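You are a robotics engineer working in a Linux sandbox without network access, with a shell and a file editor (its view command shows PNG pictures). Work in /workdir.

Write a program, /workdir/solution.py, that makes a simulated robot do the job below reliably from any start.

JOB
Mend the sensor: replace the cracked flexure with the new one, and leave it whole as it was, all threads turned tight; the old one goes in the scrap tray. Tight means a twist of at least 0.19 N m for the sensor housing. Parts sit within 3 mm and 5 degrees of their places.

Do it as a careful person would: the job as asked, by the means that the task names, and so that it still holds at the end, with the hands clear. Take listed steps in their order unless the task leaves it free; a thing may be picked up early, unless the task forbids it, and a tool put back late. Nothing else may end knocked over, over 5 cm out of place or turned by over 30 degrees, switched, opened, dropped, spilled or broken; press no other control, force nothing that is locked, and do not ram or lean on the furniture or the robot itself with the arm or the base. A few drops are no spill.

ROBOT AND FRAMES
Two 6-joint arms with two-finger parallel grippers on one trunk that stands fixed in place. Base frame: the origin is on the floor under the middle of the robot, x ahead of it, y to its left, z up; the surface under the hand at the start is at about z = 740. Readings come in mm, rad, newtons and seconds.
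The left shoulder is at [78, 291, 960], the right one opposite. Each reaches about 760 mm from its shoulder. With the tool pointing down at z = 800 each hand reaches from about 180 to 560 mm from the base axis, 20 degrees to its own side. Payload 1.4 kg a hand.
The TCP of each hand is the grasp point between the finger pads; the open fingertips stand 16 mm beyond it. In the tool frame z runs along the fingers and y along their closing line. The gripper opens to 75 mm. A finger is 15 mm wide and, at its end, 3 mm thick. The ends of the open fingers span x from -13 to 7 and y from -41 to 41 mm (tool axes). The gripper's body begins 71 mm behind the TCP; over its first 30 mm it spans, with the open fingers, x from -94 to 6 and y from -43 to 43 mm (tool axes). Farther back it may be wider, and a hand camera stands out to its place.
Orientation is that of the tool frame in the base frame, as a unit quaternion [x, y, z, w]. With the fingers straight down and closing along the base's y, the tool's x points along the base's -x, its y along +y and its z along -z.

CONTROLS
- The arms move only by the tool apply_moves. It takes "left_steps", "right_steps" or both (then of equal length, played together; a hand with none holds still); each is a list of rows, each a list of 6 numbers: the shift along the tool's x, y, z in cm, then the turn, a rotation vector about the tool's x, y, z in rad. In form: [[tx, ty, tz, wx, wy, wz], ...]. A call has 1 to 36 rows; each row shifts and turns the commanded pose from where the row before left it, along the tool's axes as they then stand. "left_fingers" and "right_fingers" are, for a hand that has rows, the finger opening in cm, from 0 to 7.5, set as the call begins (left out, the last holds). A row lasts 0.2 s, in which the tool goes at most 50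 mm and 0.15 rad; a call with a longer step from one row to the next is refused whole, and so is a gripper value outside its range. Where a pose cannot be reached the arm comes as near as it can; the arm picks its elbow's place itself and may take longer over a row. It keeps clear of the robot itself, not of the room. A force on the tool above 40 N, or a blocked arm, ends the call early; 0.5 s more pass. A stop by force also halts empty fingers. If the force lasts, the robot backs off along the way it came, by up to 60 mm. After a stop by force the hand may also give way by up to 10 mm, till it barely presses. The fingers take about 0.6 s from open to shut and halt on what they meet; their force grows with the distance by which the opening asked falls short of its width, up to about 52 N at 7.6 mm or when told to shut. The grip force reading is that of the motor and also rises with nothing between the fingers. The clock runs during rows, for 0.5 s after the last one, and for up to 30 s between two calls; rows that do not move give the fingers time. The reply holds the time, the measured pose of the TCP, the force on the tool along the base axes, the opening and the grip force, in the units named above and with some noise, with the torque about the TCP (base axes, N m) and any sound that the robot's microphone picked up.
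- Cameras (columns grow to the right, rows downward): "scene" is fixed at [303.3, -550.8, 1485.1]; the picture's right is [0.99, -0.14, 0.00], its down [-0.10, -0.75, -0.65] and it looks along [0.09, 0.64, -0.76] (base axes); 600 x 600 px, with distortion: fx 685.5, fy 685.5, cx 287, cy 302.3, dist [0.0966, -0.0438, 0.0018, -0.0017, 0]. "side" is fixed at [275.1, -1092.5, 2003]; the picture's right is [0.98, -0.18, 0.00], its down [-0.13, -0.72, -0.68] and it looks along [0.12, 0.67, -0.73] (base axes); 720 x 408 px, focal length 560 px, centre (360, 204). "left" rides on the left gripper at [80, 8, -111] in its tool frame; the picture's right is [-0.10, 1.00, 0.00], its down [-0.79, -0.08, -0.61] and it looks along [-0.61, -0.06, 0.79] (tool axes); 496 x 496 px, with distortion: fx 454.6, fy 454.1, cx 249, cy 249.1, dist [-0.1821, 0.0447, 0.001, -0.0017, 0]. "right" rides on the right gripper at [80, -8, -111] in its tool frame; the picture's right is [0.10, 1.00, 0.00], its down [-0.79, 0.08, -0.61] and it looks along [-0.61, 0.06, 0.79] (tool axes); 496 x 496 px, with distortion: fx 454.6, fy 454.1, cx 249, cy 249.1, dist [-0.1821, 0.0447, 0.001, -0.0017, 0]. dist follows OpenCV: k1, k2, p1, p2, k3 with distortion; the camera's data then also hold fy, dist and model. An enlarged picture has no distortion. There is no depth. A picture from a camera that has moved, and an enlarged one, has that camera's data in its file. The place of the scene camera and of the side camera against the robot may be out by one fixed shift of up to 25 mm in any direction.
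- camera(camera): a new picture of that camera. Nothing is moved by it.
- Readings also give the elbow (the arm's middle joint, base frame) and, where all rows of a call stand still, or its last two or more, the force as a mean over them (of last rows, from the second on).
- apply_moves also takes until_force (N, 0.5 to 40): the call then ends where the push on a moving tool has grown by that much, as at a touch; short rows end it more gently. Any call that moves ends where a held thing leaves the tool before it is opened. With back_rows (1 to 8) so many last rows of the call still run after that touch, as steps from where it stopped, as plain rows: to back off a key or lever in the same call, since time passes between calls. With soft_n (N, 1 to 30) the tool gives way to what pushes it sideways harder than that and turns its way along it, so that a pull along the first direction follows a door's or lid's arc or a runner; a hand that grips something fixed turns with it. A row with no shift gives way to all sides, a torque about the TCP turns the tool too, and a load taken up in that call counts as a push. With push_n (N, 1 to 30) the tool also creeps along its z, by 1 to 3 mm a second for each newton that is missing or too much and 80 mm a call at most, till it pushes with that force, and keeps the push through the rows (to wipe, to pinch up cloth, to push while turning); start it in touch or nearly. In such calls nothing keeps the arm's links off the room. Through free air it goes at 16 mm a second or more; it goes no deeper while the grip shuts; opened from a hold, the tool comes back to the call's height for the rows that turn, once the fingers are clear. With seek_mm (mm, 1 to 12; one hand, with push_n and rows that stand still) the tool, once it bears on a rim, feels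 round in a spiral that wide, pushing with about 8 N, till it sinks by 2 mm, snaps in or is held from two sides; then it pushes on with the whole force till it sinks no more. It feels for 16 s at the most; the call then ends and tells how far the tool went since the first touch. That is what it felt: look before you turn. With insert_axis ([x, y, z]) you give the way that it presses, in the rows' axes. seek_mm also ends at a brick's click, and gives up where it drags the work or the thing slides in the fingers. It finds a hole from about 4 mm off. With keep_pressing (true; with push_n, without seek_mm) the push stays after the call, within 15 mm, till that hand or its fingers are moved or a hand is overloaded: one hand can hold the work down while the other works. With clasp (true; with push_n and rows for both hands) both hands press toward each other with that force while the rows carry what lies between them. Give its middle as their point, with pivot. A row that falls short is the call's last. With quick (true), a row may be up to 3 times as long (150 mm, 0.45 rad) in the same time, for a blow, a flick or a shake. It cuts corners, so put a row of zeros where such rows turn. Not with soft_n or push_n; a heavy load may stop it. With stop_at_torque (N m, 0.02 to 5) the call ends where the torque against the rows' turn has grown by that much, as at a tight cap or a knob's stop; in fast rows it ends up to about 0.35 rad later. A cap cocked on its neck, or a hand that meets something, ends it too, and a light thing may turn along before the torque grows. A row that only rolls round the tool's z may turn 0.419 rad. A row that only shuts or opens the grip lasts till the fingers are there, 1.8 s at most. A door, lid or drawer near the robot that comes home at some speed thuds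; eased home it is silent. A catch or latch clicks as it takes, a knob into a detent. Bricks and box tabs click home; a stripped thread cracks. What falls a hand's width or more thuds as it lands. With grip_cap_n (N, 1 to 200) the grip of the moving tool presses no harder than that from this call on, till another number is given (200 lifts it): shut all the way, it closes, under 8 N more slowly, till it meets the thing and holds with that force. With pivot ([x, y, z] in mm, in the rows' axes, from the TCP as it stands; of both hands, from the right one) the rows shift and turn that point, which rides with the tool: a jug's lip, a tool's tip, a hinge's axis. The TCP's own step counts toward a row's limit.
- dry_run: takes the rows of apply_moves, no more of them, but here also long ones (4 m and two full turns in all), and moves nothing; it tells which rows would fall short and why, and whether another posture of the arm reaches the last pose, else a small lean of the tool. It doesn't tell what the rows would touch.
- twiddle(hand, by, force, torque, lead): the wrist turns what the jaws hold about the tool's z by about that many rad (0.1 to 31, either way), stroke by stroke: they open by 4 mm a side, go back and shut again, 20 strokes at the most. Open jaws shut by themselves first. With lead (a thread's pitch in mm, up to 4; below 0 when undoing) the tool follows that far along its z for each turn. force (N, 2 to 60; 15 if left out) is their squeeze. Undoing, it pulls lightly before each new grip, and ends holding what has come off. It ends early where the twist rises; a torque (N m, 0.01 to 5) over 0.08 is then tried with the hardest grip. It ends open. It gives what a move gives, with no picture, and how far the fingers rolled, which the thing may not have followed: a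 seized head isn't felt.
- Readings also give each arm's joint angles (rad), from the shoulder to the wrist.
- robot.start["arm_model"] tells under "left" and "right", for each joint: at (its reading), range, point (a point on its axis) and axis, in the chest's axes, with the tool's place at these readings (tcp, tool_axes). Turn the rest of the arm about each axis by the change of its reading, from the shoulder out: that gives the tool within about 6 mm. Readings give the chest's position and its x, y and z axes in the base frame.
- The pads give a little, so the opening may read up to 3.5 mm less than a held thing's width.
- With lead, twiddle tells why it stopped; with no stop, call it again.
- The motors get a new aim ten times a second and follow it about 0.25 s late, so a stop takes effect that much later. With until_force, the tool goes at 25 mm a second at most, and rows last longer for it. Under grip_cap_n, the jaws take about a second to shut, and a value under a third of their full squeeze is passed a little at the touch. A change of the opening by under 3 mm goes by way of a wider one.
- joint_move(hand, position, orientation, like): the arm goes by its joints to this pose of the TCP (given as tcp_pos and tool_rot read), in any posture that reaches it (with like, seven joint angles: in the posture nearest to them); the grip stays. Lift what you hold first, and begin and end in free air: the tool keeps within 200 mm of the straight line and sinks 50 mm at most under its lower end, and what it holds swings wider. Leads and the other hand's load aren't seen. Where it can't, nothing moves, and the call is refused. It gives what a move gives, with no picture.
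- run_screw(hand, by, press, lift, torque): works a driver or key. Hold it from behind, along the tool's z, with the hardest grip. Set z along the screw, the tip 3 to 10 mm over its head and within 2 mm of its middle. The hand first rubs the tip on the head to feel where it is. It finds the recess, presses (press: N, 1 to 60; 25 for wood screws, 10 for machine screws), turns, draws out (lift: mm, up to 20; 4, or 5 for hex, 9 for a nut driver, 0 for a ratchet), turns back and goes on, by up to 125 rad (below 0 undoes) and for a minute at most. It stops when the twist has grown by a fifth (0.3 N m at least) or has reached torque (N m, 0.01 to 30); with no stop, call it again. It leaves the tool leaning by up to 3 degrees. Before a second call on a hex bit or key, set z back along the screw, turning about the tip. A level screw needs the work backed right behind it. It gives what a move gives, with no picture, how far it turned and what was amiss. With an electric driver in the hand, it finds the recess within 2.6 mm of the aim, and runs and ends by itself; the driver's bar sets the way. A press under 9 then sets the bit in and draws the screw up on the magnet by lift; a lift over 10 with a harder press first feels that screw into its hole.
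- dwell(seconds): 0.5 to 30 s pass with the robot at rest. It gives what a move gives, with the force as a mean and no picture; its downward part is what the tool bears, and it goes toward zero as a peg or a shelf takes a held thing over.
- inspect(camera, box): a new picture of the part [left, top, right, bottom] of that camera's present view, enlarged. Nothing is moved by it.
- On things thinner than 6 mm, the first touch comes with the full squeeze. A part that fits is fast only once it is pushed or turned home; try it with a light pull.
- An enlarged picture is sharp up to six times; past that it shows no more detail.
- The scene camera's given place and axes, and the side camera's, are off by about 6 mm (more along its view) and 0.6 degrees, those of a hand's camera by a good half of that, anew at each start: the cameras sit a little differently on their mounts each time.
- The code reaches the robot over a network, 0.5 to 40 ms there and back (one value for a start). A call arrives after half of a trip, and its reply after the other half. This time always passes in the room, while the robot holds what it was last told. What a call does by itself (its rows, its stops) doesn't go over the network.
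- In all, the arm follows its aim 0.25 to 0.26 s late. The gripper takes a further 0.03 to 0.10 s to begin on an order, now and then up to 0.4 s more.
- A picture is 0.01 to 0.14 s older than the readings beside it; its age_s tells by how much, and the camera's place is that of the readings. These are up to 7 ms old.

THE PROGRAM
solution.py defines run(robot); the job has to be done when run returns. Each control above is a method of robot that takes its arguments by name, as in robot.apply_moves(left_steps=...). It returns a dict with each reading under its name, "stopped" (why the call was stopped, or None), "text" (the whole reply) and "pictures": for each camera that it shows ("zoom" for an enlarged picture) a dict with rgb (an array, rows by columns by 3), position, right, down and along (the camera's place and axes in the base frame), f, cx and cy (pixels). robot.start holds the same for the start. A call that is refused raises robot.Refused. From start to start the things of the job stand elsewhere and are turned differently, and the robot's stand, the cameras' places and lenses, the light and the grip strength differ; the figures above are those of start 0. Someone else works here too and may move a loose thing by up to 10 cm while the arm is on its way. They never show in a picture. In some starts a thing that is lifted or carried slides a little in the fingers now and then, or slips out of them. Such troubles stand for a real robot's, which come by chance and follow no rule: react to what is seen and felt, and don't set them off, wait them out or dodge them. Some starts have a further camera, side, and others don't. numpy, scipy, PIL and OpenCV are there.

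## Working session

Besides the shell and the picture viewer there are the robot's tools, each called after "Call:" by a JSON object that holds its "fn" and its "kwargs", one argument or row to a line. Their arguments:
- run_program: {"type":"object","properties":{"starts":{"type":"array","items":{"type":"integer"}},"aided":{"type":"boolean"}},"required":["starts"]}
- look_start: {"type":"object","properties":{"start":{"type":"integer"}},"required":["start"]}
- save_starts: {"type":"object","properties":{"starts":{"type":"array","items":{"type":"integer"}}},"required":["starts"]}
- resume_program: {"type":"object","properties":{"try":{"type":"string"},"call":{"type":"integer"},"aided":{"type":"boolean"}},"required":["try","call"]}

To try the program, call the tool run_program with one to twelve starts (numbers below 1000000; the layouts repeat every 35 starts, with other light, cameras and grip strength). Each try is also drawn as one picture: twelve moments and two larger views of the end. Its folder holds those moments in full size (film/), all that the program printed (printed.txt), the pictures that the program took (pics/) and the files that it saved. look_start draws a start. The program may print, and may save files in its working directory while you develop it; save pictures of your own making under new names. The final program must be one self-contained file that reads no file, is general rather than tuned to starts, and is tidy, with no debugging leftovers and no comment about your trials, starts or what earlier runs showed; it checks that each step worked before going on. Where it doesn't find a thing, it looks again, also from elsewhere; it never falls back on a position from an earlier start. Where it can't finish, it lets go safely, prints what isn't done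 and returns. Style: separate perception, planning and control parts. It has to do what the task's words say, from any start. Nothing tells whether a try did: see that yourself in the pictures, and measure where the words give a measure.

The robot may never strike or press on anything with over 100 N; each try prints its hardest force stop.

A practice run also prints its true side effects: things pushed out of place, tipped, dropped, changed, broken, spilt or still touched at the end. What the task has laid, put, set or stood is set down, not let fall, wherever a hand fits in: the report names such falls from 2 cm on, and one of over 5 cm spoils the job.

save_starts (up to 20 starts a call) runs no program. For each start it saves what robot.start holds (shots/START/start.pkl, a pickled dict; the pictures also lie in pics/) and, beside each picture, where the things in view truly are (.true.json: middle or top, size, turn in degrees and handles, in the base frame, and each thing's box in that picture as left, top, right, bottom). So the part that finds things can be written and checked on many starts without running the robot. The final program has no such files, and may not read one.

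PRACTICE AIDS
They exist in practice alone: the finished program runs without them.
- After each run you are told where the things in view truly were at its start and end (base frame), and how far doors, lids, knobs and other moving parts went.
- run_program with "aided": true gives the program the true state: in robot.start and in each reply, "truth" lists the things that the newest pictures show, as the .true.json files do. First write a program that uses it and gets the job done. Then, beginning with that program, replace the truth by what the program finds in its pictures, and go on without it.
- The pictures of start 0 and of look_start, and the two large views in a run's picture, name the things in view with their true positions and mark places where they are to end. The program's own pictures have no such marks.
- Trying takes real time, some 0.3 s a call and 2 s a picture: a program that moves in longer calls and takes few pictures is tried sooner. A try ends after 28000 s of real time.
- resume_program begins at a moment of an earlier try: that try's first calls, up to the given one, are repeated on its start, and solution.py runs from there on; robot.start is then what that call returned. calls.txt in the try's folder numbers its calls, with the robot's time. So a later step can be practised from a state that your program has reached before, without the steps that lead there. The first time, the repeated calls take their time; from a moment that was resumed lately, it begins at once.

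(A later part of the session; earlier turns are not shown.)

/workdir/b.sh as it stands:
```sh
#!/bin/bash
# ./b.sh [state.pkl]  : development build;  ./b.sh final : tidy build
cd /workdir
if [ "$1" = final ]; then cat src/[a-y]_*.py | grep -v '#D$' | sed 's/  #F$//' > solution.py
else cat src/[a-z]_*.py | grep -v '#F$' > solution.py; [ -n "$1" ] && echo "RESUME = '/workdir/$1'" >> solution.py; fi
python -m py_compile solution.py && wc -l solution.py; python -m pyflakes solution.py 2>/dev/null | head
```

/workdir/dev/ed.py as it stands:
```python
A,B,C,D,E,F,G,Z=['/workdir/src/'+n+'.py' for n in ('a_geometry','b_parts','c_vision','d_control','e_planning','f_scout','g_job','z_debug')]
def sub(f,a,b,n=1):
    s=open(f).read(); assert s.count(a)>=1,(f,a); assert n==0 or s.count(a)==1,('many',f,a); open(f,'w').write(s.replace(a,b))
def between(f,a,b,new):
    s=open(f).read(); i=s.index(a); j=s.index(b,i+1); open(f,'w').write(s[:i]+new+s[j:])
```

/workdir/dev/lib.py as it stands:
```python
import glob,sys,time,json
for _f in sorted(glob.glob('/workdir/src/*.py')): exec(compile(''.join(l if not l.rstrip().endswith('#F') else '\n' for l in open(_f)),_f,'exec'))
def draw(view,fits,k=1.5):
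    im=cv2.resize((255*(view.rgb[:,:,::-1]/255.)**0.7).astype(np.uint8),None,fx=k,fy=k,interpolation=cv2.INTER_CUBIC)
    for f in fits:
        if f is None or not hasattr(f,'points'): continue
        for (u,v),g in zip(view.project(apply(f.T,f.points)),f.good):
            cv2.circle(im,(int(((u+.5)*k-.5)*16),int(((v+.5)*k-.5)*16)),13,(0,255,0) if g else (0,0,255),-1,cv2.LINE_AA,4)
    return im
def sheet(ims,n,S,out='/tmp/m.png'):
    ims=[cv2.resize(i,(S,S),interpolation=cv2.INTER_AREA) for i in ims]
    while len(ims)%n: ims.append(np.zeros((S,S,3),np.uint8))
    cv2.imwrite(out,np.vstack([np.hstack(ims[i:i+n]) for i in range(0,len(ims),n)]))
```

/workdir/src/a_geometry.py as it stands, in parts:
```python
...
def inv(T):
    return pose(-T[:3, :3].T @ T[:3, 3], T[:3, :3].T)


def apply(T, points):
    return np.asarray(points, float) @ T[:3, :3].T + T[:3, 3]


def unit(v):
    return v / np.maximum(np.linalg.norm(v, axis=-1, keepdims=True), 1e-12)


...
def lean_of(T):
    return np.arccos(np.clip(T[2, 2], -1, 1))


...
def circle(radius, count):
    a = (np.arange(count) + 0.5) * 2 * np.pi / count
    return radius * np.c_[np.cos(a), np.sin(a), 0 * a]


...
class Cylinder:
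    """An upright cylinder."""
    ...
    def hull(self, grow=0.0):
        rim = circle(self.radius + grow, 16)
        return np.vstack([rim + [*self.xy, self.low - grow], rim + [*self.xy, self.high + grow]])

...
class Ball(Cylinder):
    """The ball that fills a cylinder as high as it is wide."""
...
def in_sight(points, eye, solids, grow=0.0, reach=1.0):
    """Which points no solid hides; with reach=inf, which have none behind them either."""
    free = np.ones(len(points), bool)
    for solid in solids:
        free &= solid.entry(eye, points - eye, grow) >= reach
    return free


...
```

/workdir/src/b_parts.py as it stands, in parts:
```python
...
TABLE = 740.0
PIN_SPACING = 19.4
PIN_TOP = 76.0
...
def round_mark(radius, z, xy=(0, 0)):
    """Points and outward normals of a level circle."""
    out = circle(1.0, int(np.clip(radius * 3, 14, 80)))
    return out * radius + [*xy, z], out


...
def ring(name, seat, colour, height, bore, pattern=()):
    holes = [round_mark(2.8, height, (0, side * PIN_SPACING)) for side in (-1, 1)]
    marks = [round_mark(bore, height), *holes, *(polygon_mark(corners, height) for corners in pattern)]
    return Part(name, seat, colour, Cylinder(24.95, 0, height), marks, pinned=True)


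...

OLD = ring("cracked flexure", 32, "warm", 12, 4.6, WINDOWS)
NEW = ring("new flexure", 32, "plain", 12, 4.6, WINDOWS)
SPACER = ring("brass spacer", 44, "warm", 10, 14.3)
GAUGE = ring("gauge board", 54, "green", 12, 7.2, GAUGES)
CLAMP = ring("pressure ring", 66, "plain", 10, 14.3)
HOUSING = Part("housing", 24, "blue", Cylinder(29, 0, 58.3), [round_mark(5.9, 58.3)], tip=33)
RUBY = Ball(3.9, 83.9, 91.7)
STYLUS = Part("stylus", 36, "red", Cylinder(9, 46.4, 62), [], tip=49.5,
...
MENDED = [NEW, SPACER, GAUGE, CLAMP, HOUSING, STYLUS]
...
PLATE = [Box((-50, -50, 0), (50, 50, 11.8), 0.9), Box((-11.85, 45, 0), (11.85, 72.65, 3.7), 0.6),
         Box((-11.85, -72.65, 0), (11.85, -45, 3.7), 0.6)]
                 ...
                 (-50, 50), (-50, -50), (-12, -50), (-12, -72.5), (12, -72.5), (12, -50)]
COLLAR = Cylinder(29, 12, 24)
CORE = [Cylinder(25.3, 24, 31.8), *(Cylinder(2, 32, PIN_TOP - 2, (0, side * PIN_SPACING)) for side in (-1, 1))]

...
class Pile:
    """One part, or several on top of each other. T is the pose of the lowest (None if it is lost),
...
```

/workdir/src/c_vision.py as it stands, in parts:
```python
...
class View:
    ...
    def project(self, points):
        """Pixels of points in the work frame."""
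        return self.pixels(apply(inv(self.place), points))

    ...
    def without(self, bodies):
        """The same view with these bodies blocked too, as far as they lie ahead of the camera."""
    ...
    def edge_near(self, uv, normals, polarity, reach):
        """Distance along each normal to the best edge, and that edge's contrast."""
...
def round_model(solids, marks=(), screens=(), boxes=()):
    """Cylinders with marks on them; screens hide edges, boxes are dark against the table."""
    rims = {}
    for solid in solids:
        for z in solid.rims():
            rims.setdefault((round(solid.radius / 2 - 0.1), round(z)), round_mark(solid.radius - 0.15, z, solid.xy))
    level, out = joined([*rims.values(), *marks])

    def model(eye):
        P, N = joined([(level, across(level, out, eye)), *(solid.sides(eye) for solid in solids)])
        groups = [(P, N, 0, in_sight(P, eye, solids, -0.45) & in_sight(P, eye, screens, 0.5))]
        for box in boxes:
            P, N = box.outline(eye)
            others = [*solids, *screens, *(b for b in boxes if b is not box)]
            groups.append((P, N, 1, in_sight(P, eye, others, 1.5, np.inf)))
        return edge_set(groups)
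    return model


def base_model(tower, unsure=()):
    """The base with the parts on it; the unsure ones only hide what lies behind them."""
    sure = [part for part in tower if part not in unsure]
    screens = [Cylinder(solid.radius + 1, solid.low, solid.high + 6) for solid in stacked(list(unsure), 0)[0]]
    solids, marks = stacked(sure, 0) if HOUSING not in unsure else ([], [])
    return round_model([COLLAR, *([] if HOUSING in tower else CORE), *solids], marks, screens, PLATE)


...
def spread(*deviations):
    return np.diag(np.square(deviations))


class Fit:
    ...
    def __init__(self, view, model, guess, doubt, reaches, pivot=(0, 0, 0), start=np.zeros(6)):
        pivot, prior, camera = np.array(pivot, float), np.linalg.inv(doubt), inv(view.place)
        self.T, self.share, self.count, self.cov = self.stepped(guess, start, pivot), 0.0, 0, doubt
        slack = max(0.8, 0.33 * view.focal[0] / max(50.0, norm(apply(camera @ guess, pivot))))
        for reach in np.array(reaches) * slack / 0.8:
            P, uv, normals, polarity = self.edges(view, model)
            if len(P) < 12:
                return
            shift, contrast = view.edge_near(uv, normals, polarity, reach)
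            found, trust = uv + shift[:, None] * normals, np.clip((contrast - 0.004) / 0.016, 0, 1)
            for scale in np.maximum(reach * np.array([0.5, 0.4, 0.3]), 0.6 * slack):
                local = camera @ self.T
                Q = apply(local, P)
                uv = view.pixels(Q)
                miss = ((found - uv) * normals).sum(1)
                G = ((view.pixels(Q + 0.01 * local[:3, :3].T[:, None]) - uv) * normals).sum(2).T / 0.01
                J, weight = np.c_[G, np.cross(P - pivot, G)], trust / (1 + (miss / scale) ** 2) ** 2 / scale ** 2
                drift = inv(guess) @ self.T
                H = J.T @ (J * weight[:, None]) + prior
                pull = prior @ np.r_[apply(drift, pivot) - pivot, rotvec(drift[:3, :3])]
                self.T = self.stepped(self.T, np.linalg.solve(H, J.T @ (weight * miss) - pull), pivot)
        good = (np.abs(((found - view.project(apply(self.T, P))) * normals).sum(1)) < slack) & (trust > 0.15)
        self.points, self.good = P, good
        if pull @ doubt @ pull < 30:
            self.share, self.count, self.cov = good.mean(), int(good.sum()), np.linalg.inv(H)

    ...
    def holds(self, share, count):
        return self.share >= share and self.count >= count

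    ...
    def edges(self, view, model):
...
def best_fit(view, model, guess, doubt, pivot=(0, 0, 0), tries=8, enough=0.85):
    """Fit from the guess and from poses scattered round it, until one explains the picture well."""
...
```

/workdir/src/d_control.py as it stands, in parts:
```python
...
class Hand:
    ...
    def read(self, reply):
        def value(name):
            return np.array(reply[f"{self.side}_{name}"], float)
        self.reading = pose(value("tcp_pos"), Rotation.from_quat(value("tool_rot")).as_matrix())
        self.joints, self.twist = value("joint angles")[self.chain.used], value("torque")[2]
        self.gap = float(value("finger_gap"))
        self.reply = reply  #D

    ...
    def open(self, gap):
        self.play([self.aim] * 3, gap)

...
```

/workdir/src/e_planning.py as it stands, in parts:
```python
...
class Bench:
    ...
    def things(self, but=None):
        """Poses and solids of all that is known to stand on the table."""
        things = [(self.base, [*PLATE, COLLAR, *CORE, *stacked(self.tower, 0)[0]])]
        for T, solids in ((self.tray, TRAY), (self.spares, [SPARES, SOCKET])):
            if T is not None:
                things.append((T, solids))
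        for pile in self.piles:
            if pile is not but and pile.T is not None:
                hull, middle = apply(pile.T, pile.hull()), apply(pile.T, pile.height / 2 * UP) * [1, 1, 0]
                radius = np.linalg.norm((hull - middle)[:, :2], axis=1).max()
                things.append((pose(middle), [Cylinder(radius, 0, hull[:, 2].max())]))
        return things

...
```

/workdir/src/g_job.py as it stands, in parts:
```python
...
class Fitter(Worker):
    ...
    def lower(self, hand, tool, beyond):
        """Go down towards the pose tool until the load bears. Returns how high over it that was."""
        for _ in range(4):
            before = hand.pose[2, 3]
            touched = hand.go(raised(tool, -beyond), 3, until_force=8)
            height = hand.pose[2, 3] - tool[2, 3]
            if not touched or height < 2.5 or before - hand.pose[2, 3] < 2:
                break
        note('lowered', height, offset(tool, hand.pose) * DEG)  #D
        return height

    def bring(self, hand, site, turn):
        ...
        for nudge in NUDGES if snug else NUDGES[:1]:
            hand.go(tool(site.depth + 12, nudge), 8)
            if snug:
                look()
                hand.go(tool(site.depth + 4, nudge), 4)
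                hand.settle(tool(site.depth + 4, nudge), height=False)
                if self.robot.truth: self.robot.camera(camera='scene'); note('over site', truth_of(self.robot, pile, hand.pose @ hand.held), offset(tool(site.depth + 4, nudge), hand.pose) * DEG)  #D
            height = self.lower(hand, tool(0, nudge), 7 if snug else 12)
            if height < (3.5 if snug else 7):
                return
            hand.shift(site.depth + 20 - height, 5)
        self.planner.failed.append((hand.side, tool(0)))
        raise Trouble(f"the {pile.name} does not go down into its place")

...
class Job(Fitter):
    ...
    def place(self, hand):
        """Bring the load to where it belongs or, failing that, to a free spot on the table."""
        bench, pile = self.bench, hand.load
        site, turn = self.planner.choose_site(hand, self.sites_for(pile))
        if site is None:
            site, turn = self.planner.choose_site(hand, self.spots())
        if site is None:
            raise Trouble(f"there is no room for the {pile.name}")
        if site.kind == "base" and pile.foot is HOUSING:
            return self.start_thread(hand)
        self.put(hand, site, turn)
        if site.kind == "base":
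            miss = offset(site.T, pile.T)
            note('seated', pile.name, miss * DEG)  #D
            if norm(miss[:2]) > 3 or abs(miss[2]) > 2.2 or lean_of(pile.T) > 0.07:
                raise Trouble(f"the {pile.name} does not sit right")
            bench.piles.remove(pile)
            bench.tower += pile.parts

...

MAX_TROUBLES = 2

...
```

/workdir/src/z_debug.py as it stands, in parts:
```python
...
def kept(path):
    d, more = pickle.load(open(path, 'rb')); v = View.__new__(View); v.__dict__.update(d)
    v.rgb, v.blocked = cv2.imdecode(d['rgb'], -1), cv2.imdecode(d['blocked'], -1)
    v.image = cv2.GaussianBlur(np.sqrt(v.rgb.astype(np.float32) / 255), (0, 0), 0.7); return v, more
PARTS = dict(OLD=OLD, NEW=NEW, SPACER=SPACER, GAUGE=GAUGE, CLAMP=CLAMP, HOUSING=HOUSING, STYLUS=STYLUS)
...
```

```bash
cd /workdir && grep -E "  base|learn" runs/018_start0/log.txt | cut -c1-170 | sed -n 20,140p
```

```text
[33 57s 86]   learn right [-0.19 -1.75 -0.18  0.69 -0.66  0.27] surprise 3.78 noise [1.33 1.49 2.28 0.62 0.39 0.41]
[35 59s 89]   base 0.90 129
[35 59s 89]   learn right [-0.65 -0.98  1.4   0.29 -0.06  0.21] surprise 5.15 noise [1.47 1.47 3.24 0.84 0.5  0.44]
[41 67s 102]   base 0.89 136
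[41 67s 102]   learn right [ 0.37 -1.75  0.56  0.21  0.    0.06] surprise 4.72 noise [1.39 1.41 3.35 0.8  0.45 0.43]
[44 72s 109]   base 0.78 260
[44 72s 109]   learn right [ 2.98 -0.75 -0.55 -0.21 -0.25  0.05] surprise 4.98 noise [0.35 0.32 0.41 0.16 0.16 0.23]
[47 77s 114]   base 0.74 238
[47 77s 114]   learn right [ 0.07  0.97 -1.88 -0.24 -0.22 -0.44] surprise 4.01 noise [0.3  0.37 0.38 0.17 0.18 0.34]
[50 82s 120]   base 0.83 261
[50 82s 120]   learn right [ 1.61  0.05 -0.71 -0.    0.19 -0.88] surprise 4.36 noise [0.38 0.39 0.44 0.18 0.18 0.38]
[52 84s 123]   base 0.77 248
[52 84s 123]   learn right [-1.61  1.23 -0.21 -0.14 -0.11 -0.12] surprise 10.17 noise [0.24 0.26 0.31 0.16 0.17 0.4 ]
[54 86s 127]   base 0.75 242
[54 86s 127]   learn right [ 0.32  0.01 -0.35 -0.08  0.01  0.07] surprise 0.94 noise [0.17 0.17 0.22 0.14 0.14 0.32]
[63 105s 156]   base 0.74 81
[63 105s 156]   learn right [-0.81 -0.09  1.45  0.36 -0.16  0.15] surprise 6.24 noise [0.7  0.53 0.58 0.48 0.52 0.38]
[69 121s 179]   base 0.76 84
[69 121s 179]   learn right [-1.04 -0.28  0.61  0.39 -0.13  0.29] surprise 4.79 noise [0.66 0.54 0.55 0.48 0.51 0.35]
[101 196s 305]   base 0.74 431
[101 196s 305]   learn right [-1.31  0.19 -0.68  0.39 -0.34  0.22] surprise 3.52 noise [0.27 0.41 0.4  0.22 0.15 0.31]
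[103 198s 310]   base 0.70 414
[103 198s 310]   learn right [ 0.43  0.15 -0.38  0.27 -0.32  0.18] surprise 4.96 noise [0.15 0.26 0.3  0.18 0.12 0.26]
[105 201s 314]   base 0.63 365
[105 201s 314]   learn right [ 1.66  0.13 -1.86 -0.38 -0.2  -1.24] surprise 42.74 noise [0.08 0.2  0.24 0.17 0.13 0.27]
[113 213s 339]   base 0.90 145
[113 213s 339]   learn right [-0.06 -1.09  0.99  0.48  0.06  0.42] surprise 3.74 noise [1.3  1.26 1.69 0.83 0.75 0.65]
[119 221s 356]   base 0.87 104
[119 221s 356]   learn right [-0.32 -0.6  -0.36  0.46  0.18  0.16] surprise 3.27 noise [1.91 2.1  2.26 1.07 1.04 0.95]
[124 229s 365]   base 0.86 545
[124 229s 365]   learn left [ 4.45  3.91 -2.31  0.88 -0.97  0.18] surprise 6.05 noise [0.52 0.64 0.67 0.27 0.2  0.23]
[127 233s 371]   base 0.90 588
[127 233s 371]   learn left [ 0.45 -1.03 -0.98  0.09 -0.16 -0.14] surprise 0.99 noise [0.58 0.57 0.56 0.22 0.23 0.19]
[130 238s 376]   base 0.87 565
[130 238s 376]   learn left [-0.08 -2.21 -0.57 -0.01 -0.3  -0.26] surprise 2.62 noise [0.55 0.58 0.58 0.25 0.22 0.18]
[133 243s 382]   base 0.83 500
[133 243s 382]   learn left [ 0.88  0.07 -0.66 -0.22  0.15 -0.01] surprise 0.90 noise [0.45 0.36 0.48 0.21 0.24 0.2 ]
[135 246s 386]   base 0.78 474
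[135 246s 386]   learn left [-0.51 -1.74  0.54 -0.08  0.51 -0.41] surprise 16.25 noise [0.31 0.17 0.31 0.17 0.23 0.18]
[137 248s 390]   base 0.74 442
[137 248s 390]   learn left [ 0.29  0.01  0.08 -0.1   0.27 -0.11] surprise 1.22 noise [0.21 0.09 0.24 0.18 0.22 0.2 ]
[153 273s 428]   base 0.85 255
[153 273s 428]   learn right [ 0.78 -3.37  5.55 -0.52  0.11 -0.09] surprise 5.90 noise [1.89 2.   2.67 0.54 0.48 0.4 ]
[163 289s 453]   base 0.82 275
[163 289s 453]   learn right [ 2.15 -1.06 -0.89  0.27  0.43 -0.39] surprise 5.43 noise [0.57 0.52 0.72 0.34 0.35 0.29]
[165 290s 457]   base 0.82 261
[165 290s 457]   learn right [-0.97  0.86 -0.37  0.05  0.27 -0.01] surprise 14.98 noise [0.45 0.38 0.59 0.32 0.32 0.28]
[172 301s 475]   base 0.85 208
[172 301s 475]   learn right [ 1.66 -0.7   0.59  0.24  0.52  0.15] surprise 10.94 noise [0.38 0.44 0.48 0.3  0.29 0.27]
[175 306s 481]   base 0.73 164
[175 306s 481]   learn right [-0.26  0.98  2.09 -0.17 -0.37  0.45] surprise 2.75 noise [1.58 1.08 1.61 0.46 0.67 0.51]
[177 309s 486]   base 0.76 99
[177 309s 486]   learn right [ 0.44 -0.63  0.99 -0.29 -0.27  0.01] surprise 0.95 noise [2.21 1.38 2.32 0.76 0.79 1.03]
[180 313s 492]   base 0.77 429
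[180 313s 492]   learn right [-0.24 -0.44 -1.4   0.48 -0.21 -0.22] surprise 1.76 noise [0.89 0.95 1.13 0.35 0.26 0.28]
[186 321s 504]   base 0.80 188
[186 321s 504]   learn right [-0.04  1.22  1.5  -0.21 -0.25  0.49] surprise 2.27 noise [1.56 1.17 1.57 0.51 0.68 0.52]
[188 324s 508]   base 0.77 85
[188 324s 508]   learn right [ 1.24 -1.85  0.94 -0.07 -0.27 -0.02] surprise 4.88 noise [2.19 1.54 3.06 1.21 1.   0.97]
[198 338s 540]   base 0.78 364
[198 338s 540]   learn right [-0.67  0.08 -1.88  0.06 -0.23  0.26] surprise 3.42 noise [0.41 0.59 0.5  0.36 0.22 0.31]
[200 340s 546]   base 0.80 360
[200 340s 546]   learn right [-0.58  0.8   0.65  0.09 -0.13  0.14] surprise 8.35 noise [0.33 0.45 0.44 0.33 0.2  0.3 ]
[207 350s 570]   base 0.85 226
[207 350s 570]   learn right [ 0.63  1.35  0.09 -0.75  0.46 -0.04] surprise 4.91 noise [0.57 0.59 0.48 0.42 0.32 0.31]
[210 353s 575]   base 0.75 200
[210 353s 575]   learn right [ 0.73  0.77 -0.15 -0.11  0.44 -0.12] surprise 1.57 noise [0.93 0.87 1.04 0.47 0.5  0.5 ]
[212 356s 579]   base 0.77 216
[212 356s 579]   learn right [-0.2   0.93 -0.3  -0.3   0.06 -0.48] surprise 3.34 noise [0.47 0.39 0.61 0.29 0.41 0.33]
[214 358s 582]   base 0.73 201
[214 358s 582]   learn right [ 1.4  -0.72  0.44 -0.43  0.   -0.29] surprise 17.97 noise [0.28 0.29 0.46 0.28 0.39 0.35]
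[222 368s 632]   base 0.74 337
[222 368s 632]   learn right [-0.34 -0.61 -1.5   0.04 -0.52  0.02] surprise 5.78 noise [0.44 0.41 0.62 0.27 0.28 0.41]
[224 370s 644]   base 0.76 338
[224 370s 644]   learn right [-1.23  1.17 -0.13  0.25 -0.2   0.34] surprise 19.28 noise [0.33 0.29 0.52 0.24 0.25 0.4 ]
[235 383s 703]   base 0.71 183
[235 383s 703]   learn right [ 0.64  0.21  2.14 -1.14  0.6  -0.3 ] surprise 14.18 noise [0.65 0.5  0.86 0.37 0.43 0.36]
```

```bash
cd /workdir && cat > dev/cal5.py <<'E'
exec(open('/workdir/dev/lib.py').read())
BY={p.name:p for p in PARTS.values()}
ims=[]
for n in sys.argv[2:]:
    v,m=kept(glob.glob(f'/workdir/runs/{sys.argv[1]}*/views/{int(n):04d}_sight.pkl')[0])
    tower=[BY[k] for k in m['tower']]
    fit=best_fit(v,base_model(tower),m['base'],spread(4,4,4,.02,.02,.02),tries=0)
    print(n,fit.share,fit.count)
    uv=v.project(apply(fit.T,Cylinder(30,12,tower[-1].seat+tower[-1].height).hull())); c=(uv.min(0)+uv.max(0))/2; h=(uv.max(0)-uv.min(0)).max()/2; k=900/(2*h)
    M=np.array([[k,0,-(c[0]-h)*k],[0,k,-(c[1]-h)*k]])
    im=cv2.warpAffine((255*(v.rgb[:,:,::-1]/255.)**0.55).astype(np.uint8),M,(900,900),flags=cv2.INTER_CUBIC)
    for (u,w),g in zip(v.project(apply(fit.T,fit.points))@M[:,:2].T+M[:,2],fit.good): cv2.circle(im,(int(u*16),int(w*16)),20,(0,255,0) if g else (0,0,255),-1,cv2.LINE_AA,4)
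    ims.append(im)
sheet(ims,2,900)
E
python dev/cal5.py 018 103 105 135 52
```

```text
103 0.5578231292517006 328
105 0.5854922279792746 339
135 0.6612111292962357 404
52 0.6388888888888888 207
```

View /tmp/m.png

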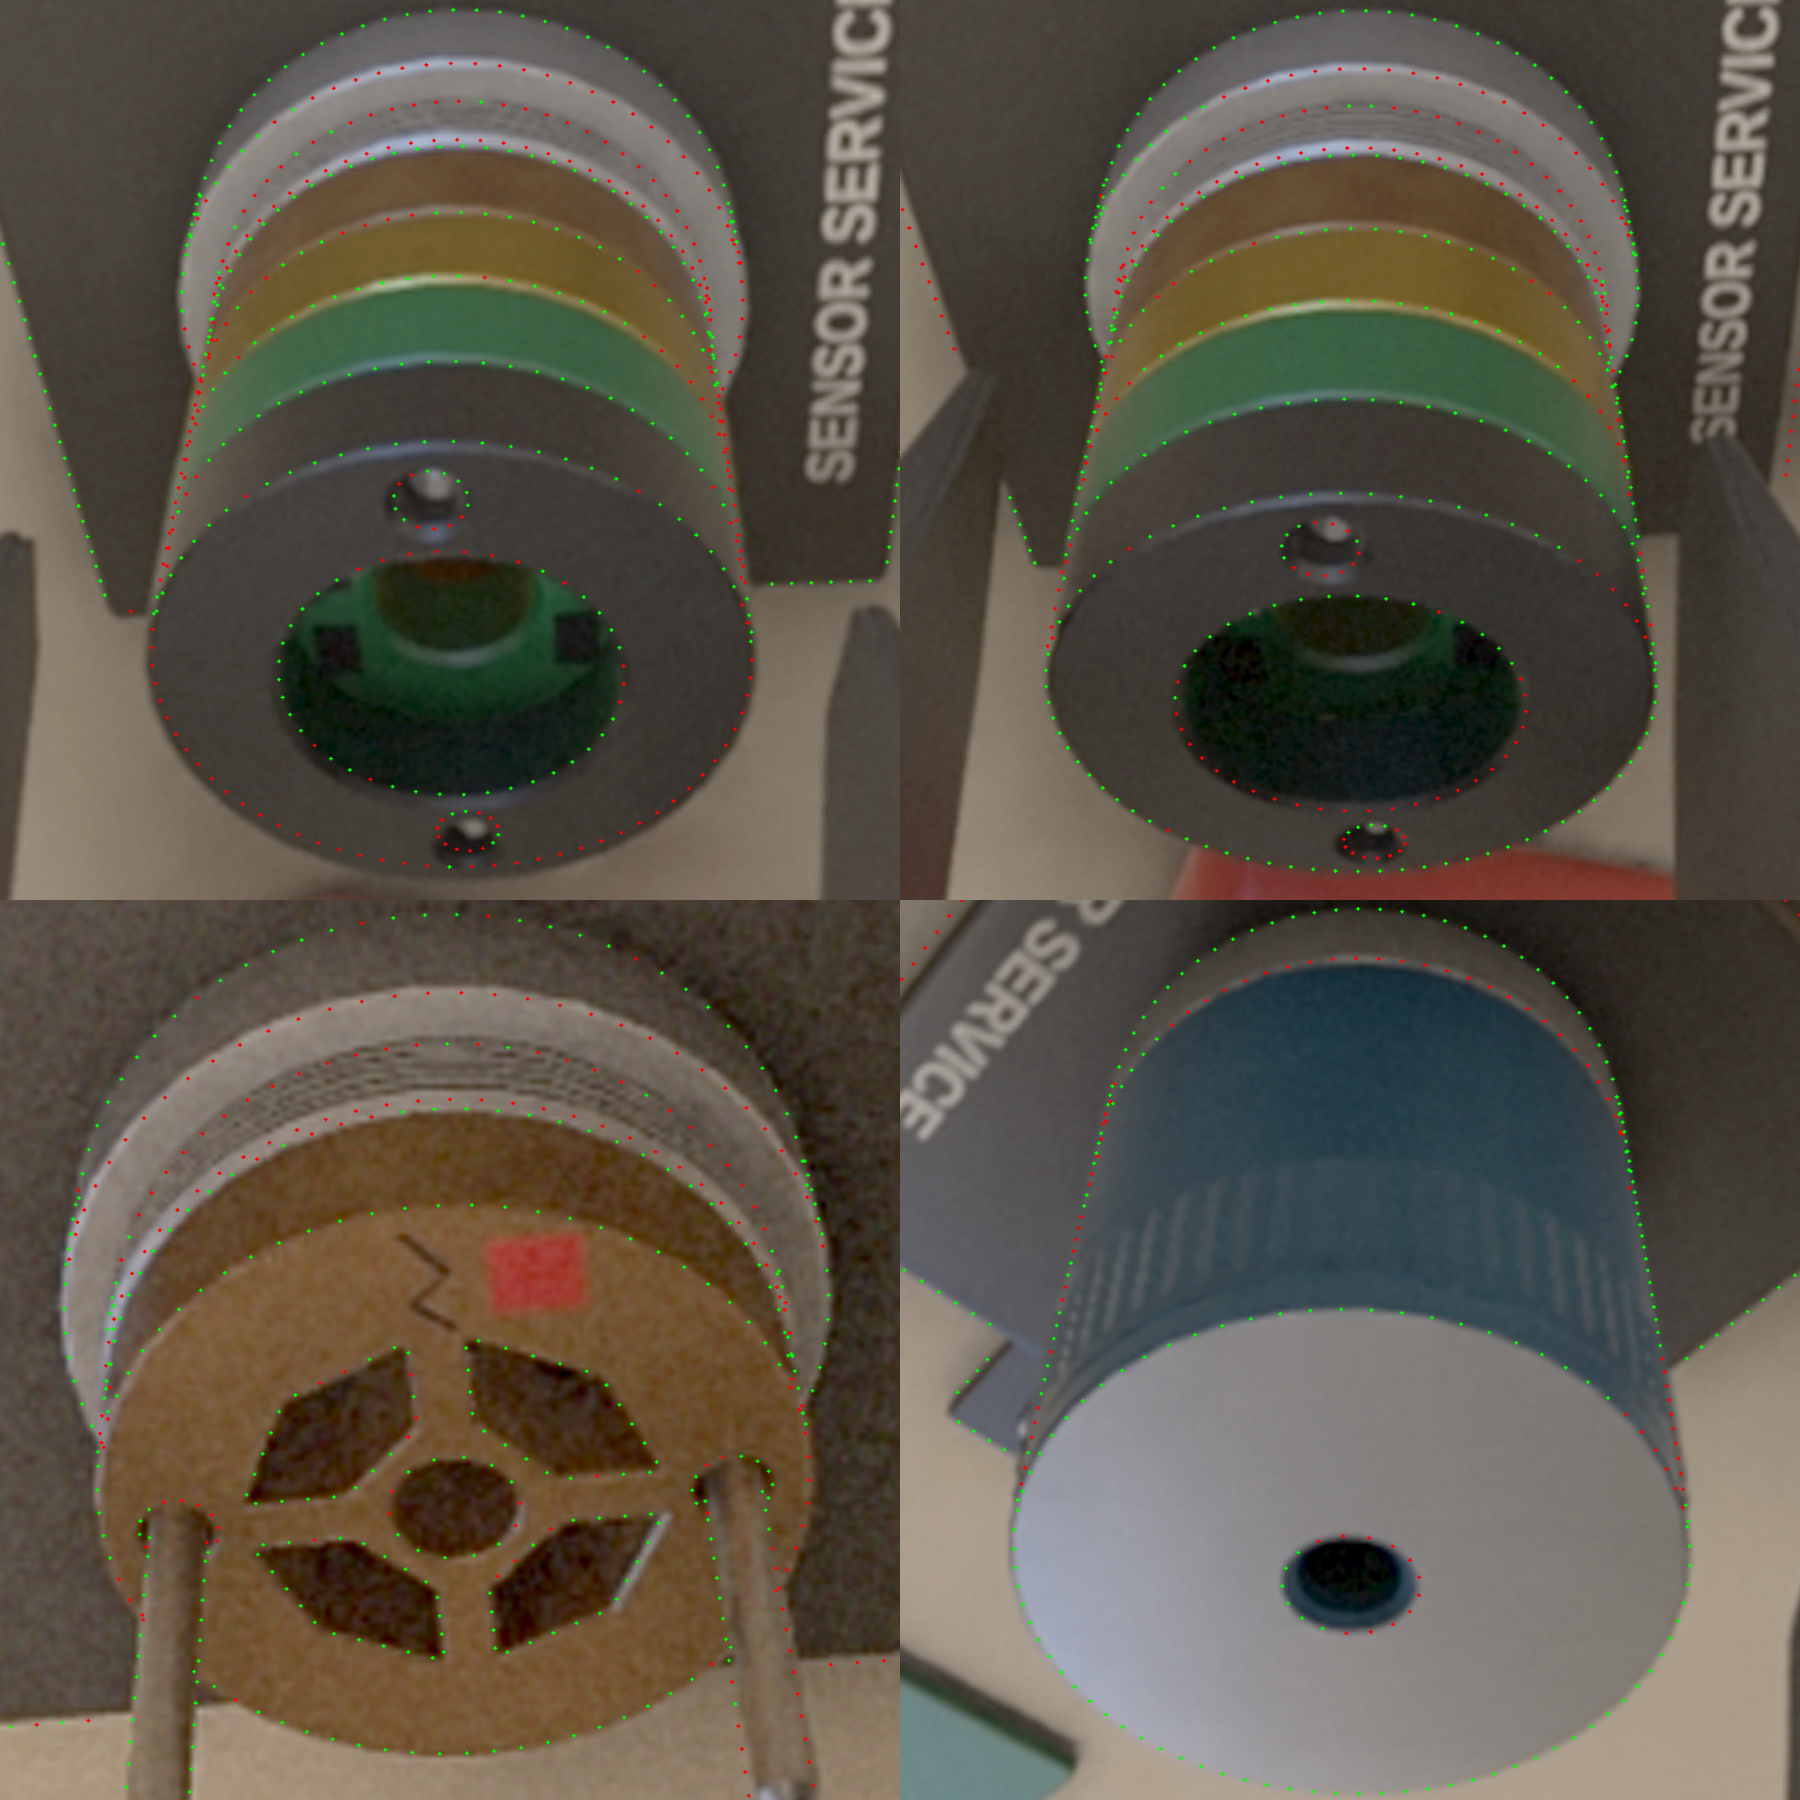

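```bash
cd /workdir && cat > dev/cal4.py <<'E'
exec(open('/workdir/dev/lib.py').read())
import collections
BY={p.name:p for p in PARTS.values()}
res=collections.defaultdict(list); shares=[]
for p in sorted(sum([glob.glob(f'/workdir/runs/{r}*/views/*_sight.pkl') for r in sys.argv[1:]],[])):
    v,m=kept(p); n=int(p.split('/')[-1][:4])
    tower=[BY[k] for k in m['tower']]
    if m['load']:
        v=v.without([apply(m['tool']@m['held'],s.hull(2)) for s in Pile([BY[k] for k in m['load']],None).solids])
    if '018_' in p:
        if 56<n<90: continue
        if n==172: tower=[NEW]
        if n>=207 and not m['load']: tower=MENDED[:4]
    model=base_model(tower)
    fit=best_fit(v,model,m['base'],spread(4,4,4,.02,.02,.02),tries=3,enough=.7)
    if not fit.holds(.5,200): continue
    shares.append(fit.share)
    P,uv,N,pol=fit.edges(v,model)
    sh,c=v.edge_near(uv,N,pol,2.5)
    Q=apply(inv(v.place)@fit.T,P); mm=sh*Q[:,2]/v.focal[0]
    eye=apply(inv(fit.T),v.place[:3,3]); e=unit(eye[:2])
    for q,r,cc in zip(P,mm,c):
        if cc<0.012: continue
        rad=np.hypot(*q[:2]); side='near' if q[:2]@e>0.5*rad else 'far' if q[:2]@e<-0.5*rad else 'side'
        hr=np.hypot(q[0],abs(q[1])-PIN_SPACING)
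        if rad>45: key=('plate' if max(abs(q[0]),abs(q[1]))<51 else 'tab', 'top' if q[2]>2.2 and (q[2]>9 or abs(q[1])>51) else 'bottom','end' if abs(q[1])>71.5 else '')
        elif abs(hr-2)<0.02 and q[2]>32.5: key=('pin',0,'out' if abs(q[1])>PIN_SPACING+1 else 'in' if abs(q[1])<PIN_SPACING-1 else 'lat')
        elif hr<3.2: key=('hole',round(q[2]),'out' if abs(q[1])>PIN_SPACING+1 else 'in' if abs(q[1])<PIN_SPACING-1 else 'lat')
        elif any(abs(rad-x)<0.005 for x in (OLD.body.radius,COLLAR.radius,HOUSING.body.radius,CORE[0].radius,9,2)): key=('wall',round(float(rad),2),int((q[2]-12)//12*12+12) if rad>20 else 0)
        elif 6<rad<16 and abs(q[2]-44)<.1: key=('window',44,'')
        elif q[2]>119: key=('ball',0,'')
        else: key=(f'r{rad:.1f}',round(float(q[2]),1),side+(' H' if HOUSING in tower and abs(q[2]-24)<1 else ''))
        res[key].append(r)
for k in sorted(res,key=str):
    r=np.array(res[k])
    if len(r)>25: print(k,len(r),np.percentile(r,[25,50,75]))
print(len(shares),np.percentile(shares,[0,25,50,75]))
E
python - <<'E'
exec(open('/workdir/dev/ed.py').read())
sub(B,'PIN_SPACING = 19.4','PIN_SPACING = 19.6')
sub(B,'Cylinder(24.95, 0, height)','Cylinder(25, 0, height)')
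sub(B,'"warm", 10, 14.3','"warm", 10, 14.0'); sub(B,'"plain", 10, 14.3','"plain", 10, 14.0')
sub(C,'round_mark(solid.radius - 0.15, z','round_mark(solid.radius - 0.05, z')
E
python dev/cal4.py 018
```

```text
('ball', 0, '') 120 [-0.27 -0.2  -0.09]
('hole', 44, 'in') 73 [-0.23 -0.08  0.02]
('hole', 44, 'lat') 52 [-0.25 -0.12  0.14]
('hole', 44, 'out') 75 [-0.13  0.03  0.15]
('hole', 76, 'in') 80 [-0.6  -0.42 -0.24]
('hole', 76, 'lat') 61 [-0.39 -0.24  0.08]
('hole', 76, 'out') 80 [-0.31 -0.13  0.01]
('pin', 0, 'in') 221 [-0.13 -0.02  0.11]
('pin', 0, 'lat') 149 [-0.28 -0.09  0.29]
('pin', 0, 'out') 236 [-0.21  0.03  0.16]
('plate', 'bottom', '') 741 [-0.49 -0.05  0.08]
('plate', 'top', '') 1572 [-0.17 -0.06  0.  ]
('r14.0', 76.0, 'far') 110 [-0.1   0.01  0.09]
('r14.0', 76.0, 'near') 103 [-0.03  0.08  0.21]
('r14.0', 76.0, 'side') 112 [-0.23 -0.12  0.04]
('r24.9', 32.2, 'near') 450 [-0.32 -0.17 -0.09]
('r24.9', 32.2, 'side') 210 [-0.24 -0.06  0.07]
('r24.9', 43.8, 'far') 144 [0.11 0.23 0.33]
('r24.9', 43.8, 'near') 435 [-0.2  -0.01  0.09]
('r24.9', 43.8, 'side') 328 [0.04 0.29 0.49]
('r24.9', 53.8, 'near') 190 [-0.05  0.13  0.21]
('r24.9', 53.8, 'side') 85 [0.24 0.45 0.64]
('r24.9', 65.8, 'near') 189 [-0.19 -0.1  -0.04]
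('r24.9', 65.8, 'side') 84 [-0.    0.25  0.54]
('r24.9', 75.8, 'far') 183 [0.45 0.62 0.75]
('r24.9', 75.8, 'near') 160 [-0.01  0.06  0.16]
('r24.9', 75.8, 'side') 194 [0.01 0.09 0.27]
('r25.2', 24.2, 'near') 388 [0.1  0.35 0.49]
('r25.2', 24.2, 'side') 193 [-0.64 -0.26  0.21]
('r25.2', 31.6, 'near') 439 [-0.63 -0.53  0.16]
('r25.2', 31.6, 'side') 256 [-0.52 -0.31  0.1 ]
('r25.3', 24.2, 'near') 107 [0.13 0.35 0.5 ]
('r25.3', 24.2, 'side') 31 [-0.87 -0.51  0.01]
('r25.3', 31.6, 'near') 111 [-0.66 -0.56  0.33]
('r25.3', 31.6, 'side') 44 [-0.59 -0.46 -0.21]
('r28.9', 12.2, 'near') 717 [-0.14  0.01  0.12]
('r28.9', 12.2, 'side') 327 [-0.07  0.11  0.32]
('r28.9', 23.8, 'near H') 239 [-0.47 -0.37 -0.28]
('r28.9', 23.8, 'near') 518 [0.18 0.35 0.51]
('r28.9', 23.8, 'side H') 93 [0.31 0.56 0.8 ]
('r28.9', 23.8, 'side') 465 [0.14 0.27 0.44]
('r28.9', 82.1, 'far') 163 [0.01 0.08 0.18]
('r28.9', 82.1, 'near') 239 [-0.04  0.    0.05]
('r28.9', 82.1, 'side') 221 [-0.21 -0.05  0.12]
('r29.0', 12.2, 'near') 88 [-0.08  0.03  0.17]
('r29.0', 23.8, 'near H') 26 [-0.45 -0.37 -0.3 ]
('r29.0', 23.8, 'near') 67 [0.23 0.44 0.53]
('r29.0', 23.8, 'side') 35 [0.05 0.2  0.41]
('r29.0', 82.1, 'near') 26 [-0.01  0.03  0.05]
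('r29.0', 82.1, 'side') 26 [-0.09  0.03  0.16]
('r4.6', 44.0, 'far') 37 [-0.3  -0.16 -0.07]
('r4.6', 44.0, 'near') 49 [-0.24 -0.16 -0.08]
('r4.6', 44.0, 'side') 52 [-0.31 -0.19 -0.08]
('r5.9', 82.3, 'far') 27 [-0.31 -0.21 -0.06]
('r5.9', 82.3, 'near') 30 [-0.51 -0.42 -0.3 ]
('r5.9', 82.3, 'side') 28 [-0.37 -0.19 -0.09]
('r8.9', 97.8, 'near') 43 [-0.    0.08  0.15]
('r8.9', 97.8, 'side') 26 [-0.25  0.11  0.19]
('tab', 'bottom', '') 176 [-0.16 -0.03  0.06]
('tab', 'bottom', 'end') 30 [-0.88 -0.49 -0.1 ]
('tab', 'top', '') 251 [0.   0.08 0.21]
('tab', 'top', 'end') 218 [-0.33 -0.1   0.  ]
('wall', 2.0, 0) 95 [-0.09 -0.01  0.04]
('wall', 25.0, 24) 75 [-0.23 -0.01  0.2 ]
('wall', 25.0, 36) 174 [-0.16  0.08  0.29]
('wall', 25.0, 48) 95 [0.17 0.27 0.4 ]
('wall', 25.0, 60) 96 [-0.09  0.18  0.37]
('wall', 25.0, 72) 32 [-0.19 -0.12 -0.03]
('wall', 25.3, 24) 125 [-0.78 -0.61 -0.16]
('wall', 29.0, 12) 380 [-0.    0.17  0.36]
('wall', 29.0, 24) 114 [0.17 0.4  0.5 ]
('wall', 29.0, 36) 112 [0.11 0.41 0.49]
('wall', 29.0, 48) 116 [0.2  0.45 0.57]
('wall', 29.0, 60) 110 [0.52 0.75 0.97]
('wall', 29.0, 72) 99 [-0.38 -0.02  0.44]
('wall', 9.0, 0) 39 [-0.38 -0.06  0.07]
('window', 44, '') 819 [-0.25 -0.11  0.02]
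32 [0.55 0.6  0.66 0.73]
```

```bash
cd /workdir && python - <<'E'
exec(open('/workdir/dev/ed.py').read())
sub(B,'Cylinder(25, 0, height)','Cylinder(25.15, 0, height)')
sub(B,'round_mark(2.8, height','round_mark(2.65, height')
sub(B,'PIN_SPACING = 19.6','PIN_SPACING = 19.7')
sub(B,'"warm", 12, 4.6,','"warm", 12, 4.45,'); sub(B,'"plain", 12, 4.6,','"plain", 12, 4.45,')
sub(B,'66, "plain", 10, 14.0','66, "plain", 10.4, 14.0')
sub(B,'Cylinder(29, 0, 58.3), [round_mark(5.9, 58.3)]','Cylinder(29.3, 0, 58.3), [round_mark(5.6, 58.3)]')
sub(B,'COLLAR = Cylinder(29, 12, 24)','COLLAR = Cylinder(29.2, 12, 24)')
sub(B,'Ball(3.9, 83.9, 91.7)','Ball(3.7, 84.1, 91.5)')
sub(B,'''CORE = [Cylinder(25.3, 24, 31.8), *(Cylinder(2, 32, PIN_TOP - 2, (0, side * PIN_SPACING)) for side in (-1, 1))]''',
'''BOSS = Cylinder(25.5, 24, 31.6)
PINS = [Cylinder(2, 32, PIN_TOP - 2, (0, side * PIN_SPACING)) for side in (-1, 1)]''')
sub(C,'''round_model([COLLAR, *([] if HOUSING in tower else CORE), *solids], marks, screens, PLATE)''',
'''round_model([COLLAR, *([] if HOUSING in tower else PINS), *solids], marks, [BOSS, *screens], PLATE)''')
sub(C,'in_sight(P, eye, screens, 0.5)','in_sight(P, eye, screens, 0.2)')
sub(E,'[*PLATE, COLLAR, *CORE, *stacked','[*PLATE, COLLAR, BOSS, *PINS, *stacked')
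sub('/workdir/dev/cal4.py','CORE[0].radius,','')
E
python dev/cal4.py 018
```

```text
('ball', 0, '') 115 [-0.05  0.02  0.12]
('hole', 44, 'in') 71 [-0.03  0.07  0.2 ]
('hole', 44, 'lat') 52 [-0.1   0.04  0.3 ]
('hole', 44, 'out') 74 [0.03 0.13 0.26]
('hole', 76, 'in') 79 [-0.39 -0.27 -0.12]
('hole', 76, 'lat') 61 [-0.36 -0.03  0.12]
('hole', 76, 'out') 78 [-0.19 -0.05  0.06]
('pin', 0, 'in') 203 [-0.08  0.03  0.21]
('pin', 0, 'lat') 136 [-0.27 -0.06  0.33]
('pin', 0, 'out') 215 [-0.19  0.01  0.11]
('plate', 'bottom', '') 659 [-0.56 -0.04  0.06]
('plate', 'top', '') 1518 [-0.1  -0.03  0.02]
('r14.0', 76.4, 'far') 110 [-0.06  0.    0.05]
('r14.0', 76.4, 'near') 103 [0.01 0.12 0.29]
('r14.0', 76.4, 'side') 112 [-0.14 -0.05  0.05]
('r25.1', 32.2, 'near') 475 [-0.3  -0.24 -0.16]
('r25.1', 32.2, 'side') 214 [-0.25 -0.12  0.06]
('r25.1', 43.8, 'far') 158 [0.05 0.17 0.26]
('r25.1', 43.8, 'near') 463 [-0.24 -0.04  0.08]
('r25.1', 43.8, 'side') 340 [-0.01  0.22  0.42]
('r25.1', 53.8, 'near') 200 [-0.02  0.04  0.11]
('r25.1', 53.8, 'side') 92 [0.28 0.47 0.6 ]
('r25.1', 65.8, 'near') 199 [-0.4  -0.34 -0.27]
('r25.1', 65.8, 'side') 89 [-0.01  0.28  0.51]
('r25.1', 76.2, 'far') 200 [0.34 0.49 0.63]
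('r25.1', 76.2, 'near') 167 [-0.05  0.    0.06]
('r25.1', 76.2, 'side') 199 [0.   0.09 0.2 ]
('r29.1', 12.2, 'near') 736 [-0.04  0.03  0.12]
('r29.1', 12.2, 'side') 305 [-0.07  0.08  0.26]
('r29.1', 23.8, 'near H') 257 [-0.42 -0.31 -0.19]
('r29.1', 23.8, 'near') 512 [0.28 0.38 0.46]
('r29.1', 23.8, 'side H') 96 [0.27 0.49 0.69]
('r29.1', 23.8, 'side') 439 [0.07 0.17 0.32]
('r29.2', 24.2, 'near H') 216 [-0.37 -0.29 -0.17]
('r29.2', 24.2, 'side H') 88 [0.18 0.42 0.61]
('r29.2', 82.1, 'far') 152 [-0.11 -0.03  0.04]
('r29.2', 82.1, 'near') 216 [-0.09 -0.03  0.02]
('r29.2', 82.1, 'side') 202 [-0.29 -0.05  0.1 ]
('r29.3', 24.2, 'near H') 49 [-0.37 -0.23 -0.08]
('r29.3', 82.1, 'near') 49 [-0.04  0.    0.06]
('r29.3', 82.1, 'side') 43 [-0.3  -0.13  0.04]
('r4.5', 44.0, 'far') 37 [-0.2  -0.07  0.02]
('r4.5', 44.0, 'near') 49 [-0.08 -0.    0.04]
('r4.5', 44.0, 'side') 52 [-0.17 -0.05  0.09]
('r5.6', 82.3, 'far') 26 [-0.05  0.01  0.08]
('r5.6', 82.3, 'near') 26 [-0.14 -0.07  0.03]
('r5.6', 82.3, 'side') 28 [-0.06  0.12  0.25]
('r8.9', 97.8, 'near') 44 [0.05 0.21 0.26]
('r8.9', 97.8, 'side') 26 [-0.33 -0.01  0.16]
('tab', 'bottom', '') 163 [-0.15  0.01  0.1 ]
('tab', 'top', '') 233 [0.   0.07 0.17]
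('tab', 'top', 'end') 211 [-0.27 -0.1   0.04]
('wall', 2.0, 0) 95 [-0.06 -0.    0.05]
('wall', 25.15, 24) 74 [-0.2  -0.09  0.1 ]
('wall', 25.15, 36) 173 [-0.2   0.01  0.29]
('wall', 25.15, 48) 96 [0.18 0.29 0.39]
('wall', 25.15, 60) 93 [-0.02  0.21  0.33]
('wall', 25.15, 72) 32 [-0.23 -0.12  0.02]
('wall', 29.2, 12) 357 [-0.01  0.14  0.27]
('wall', 29.3, 24) 113 [0.05 0.23 0.32]
('wall', 29.3, 36) 110 [0.04 0.18 0.34]
('wall', 29.3, 48) 115 [0.14 0.31 0.45]
('wall', 29.3, 60) 111 [0.47 0.64 0.78]
('wall', 29.3, 72) 99 [-0.27  0.14  0.44]
('wall', 9.0, 0) 38 [-0.32 -0.02  0.08]
('window', 44, '') 815 [-0.26 -0.09  0.04]
30 [0.61 0.68 0.72 0.79]
```

```bash
cd /workdir && python - <<'E'
exec(open('/workdir/dev/ed.py').read())
sub(B,'tip=2.5','tip=3.3')
sub(C,'.sum(1)) < slack) & (trust','.sum(1)) < 1.3 * slack) & (trust')
sub(G,'abs(miss[2]) > 2.2 or lean_of(pile.T) > 0.07','abs(miss[2]) > 4.5 or lean_of(pile.T) > 0.07')
sub(G,'if not touched or height < 2.5 or','if not touched or height < 3 or')
sub(G,'if height < (3.5 if snug else 7):','if height < (4.5 if snug else 7):')
sub(G,'MAX_TROUBLES = 2','MAX_TROUBLES = 3')
E
./b.sh
```

```text
1931 solution.py
```

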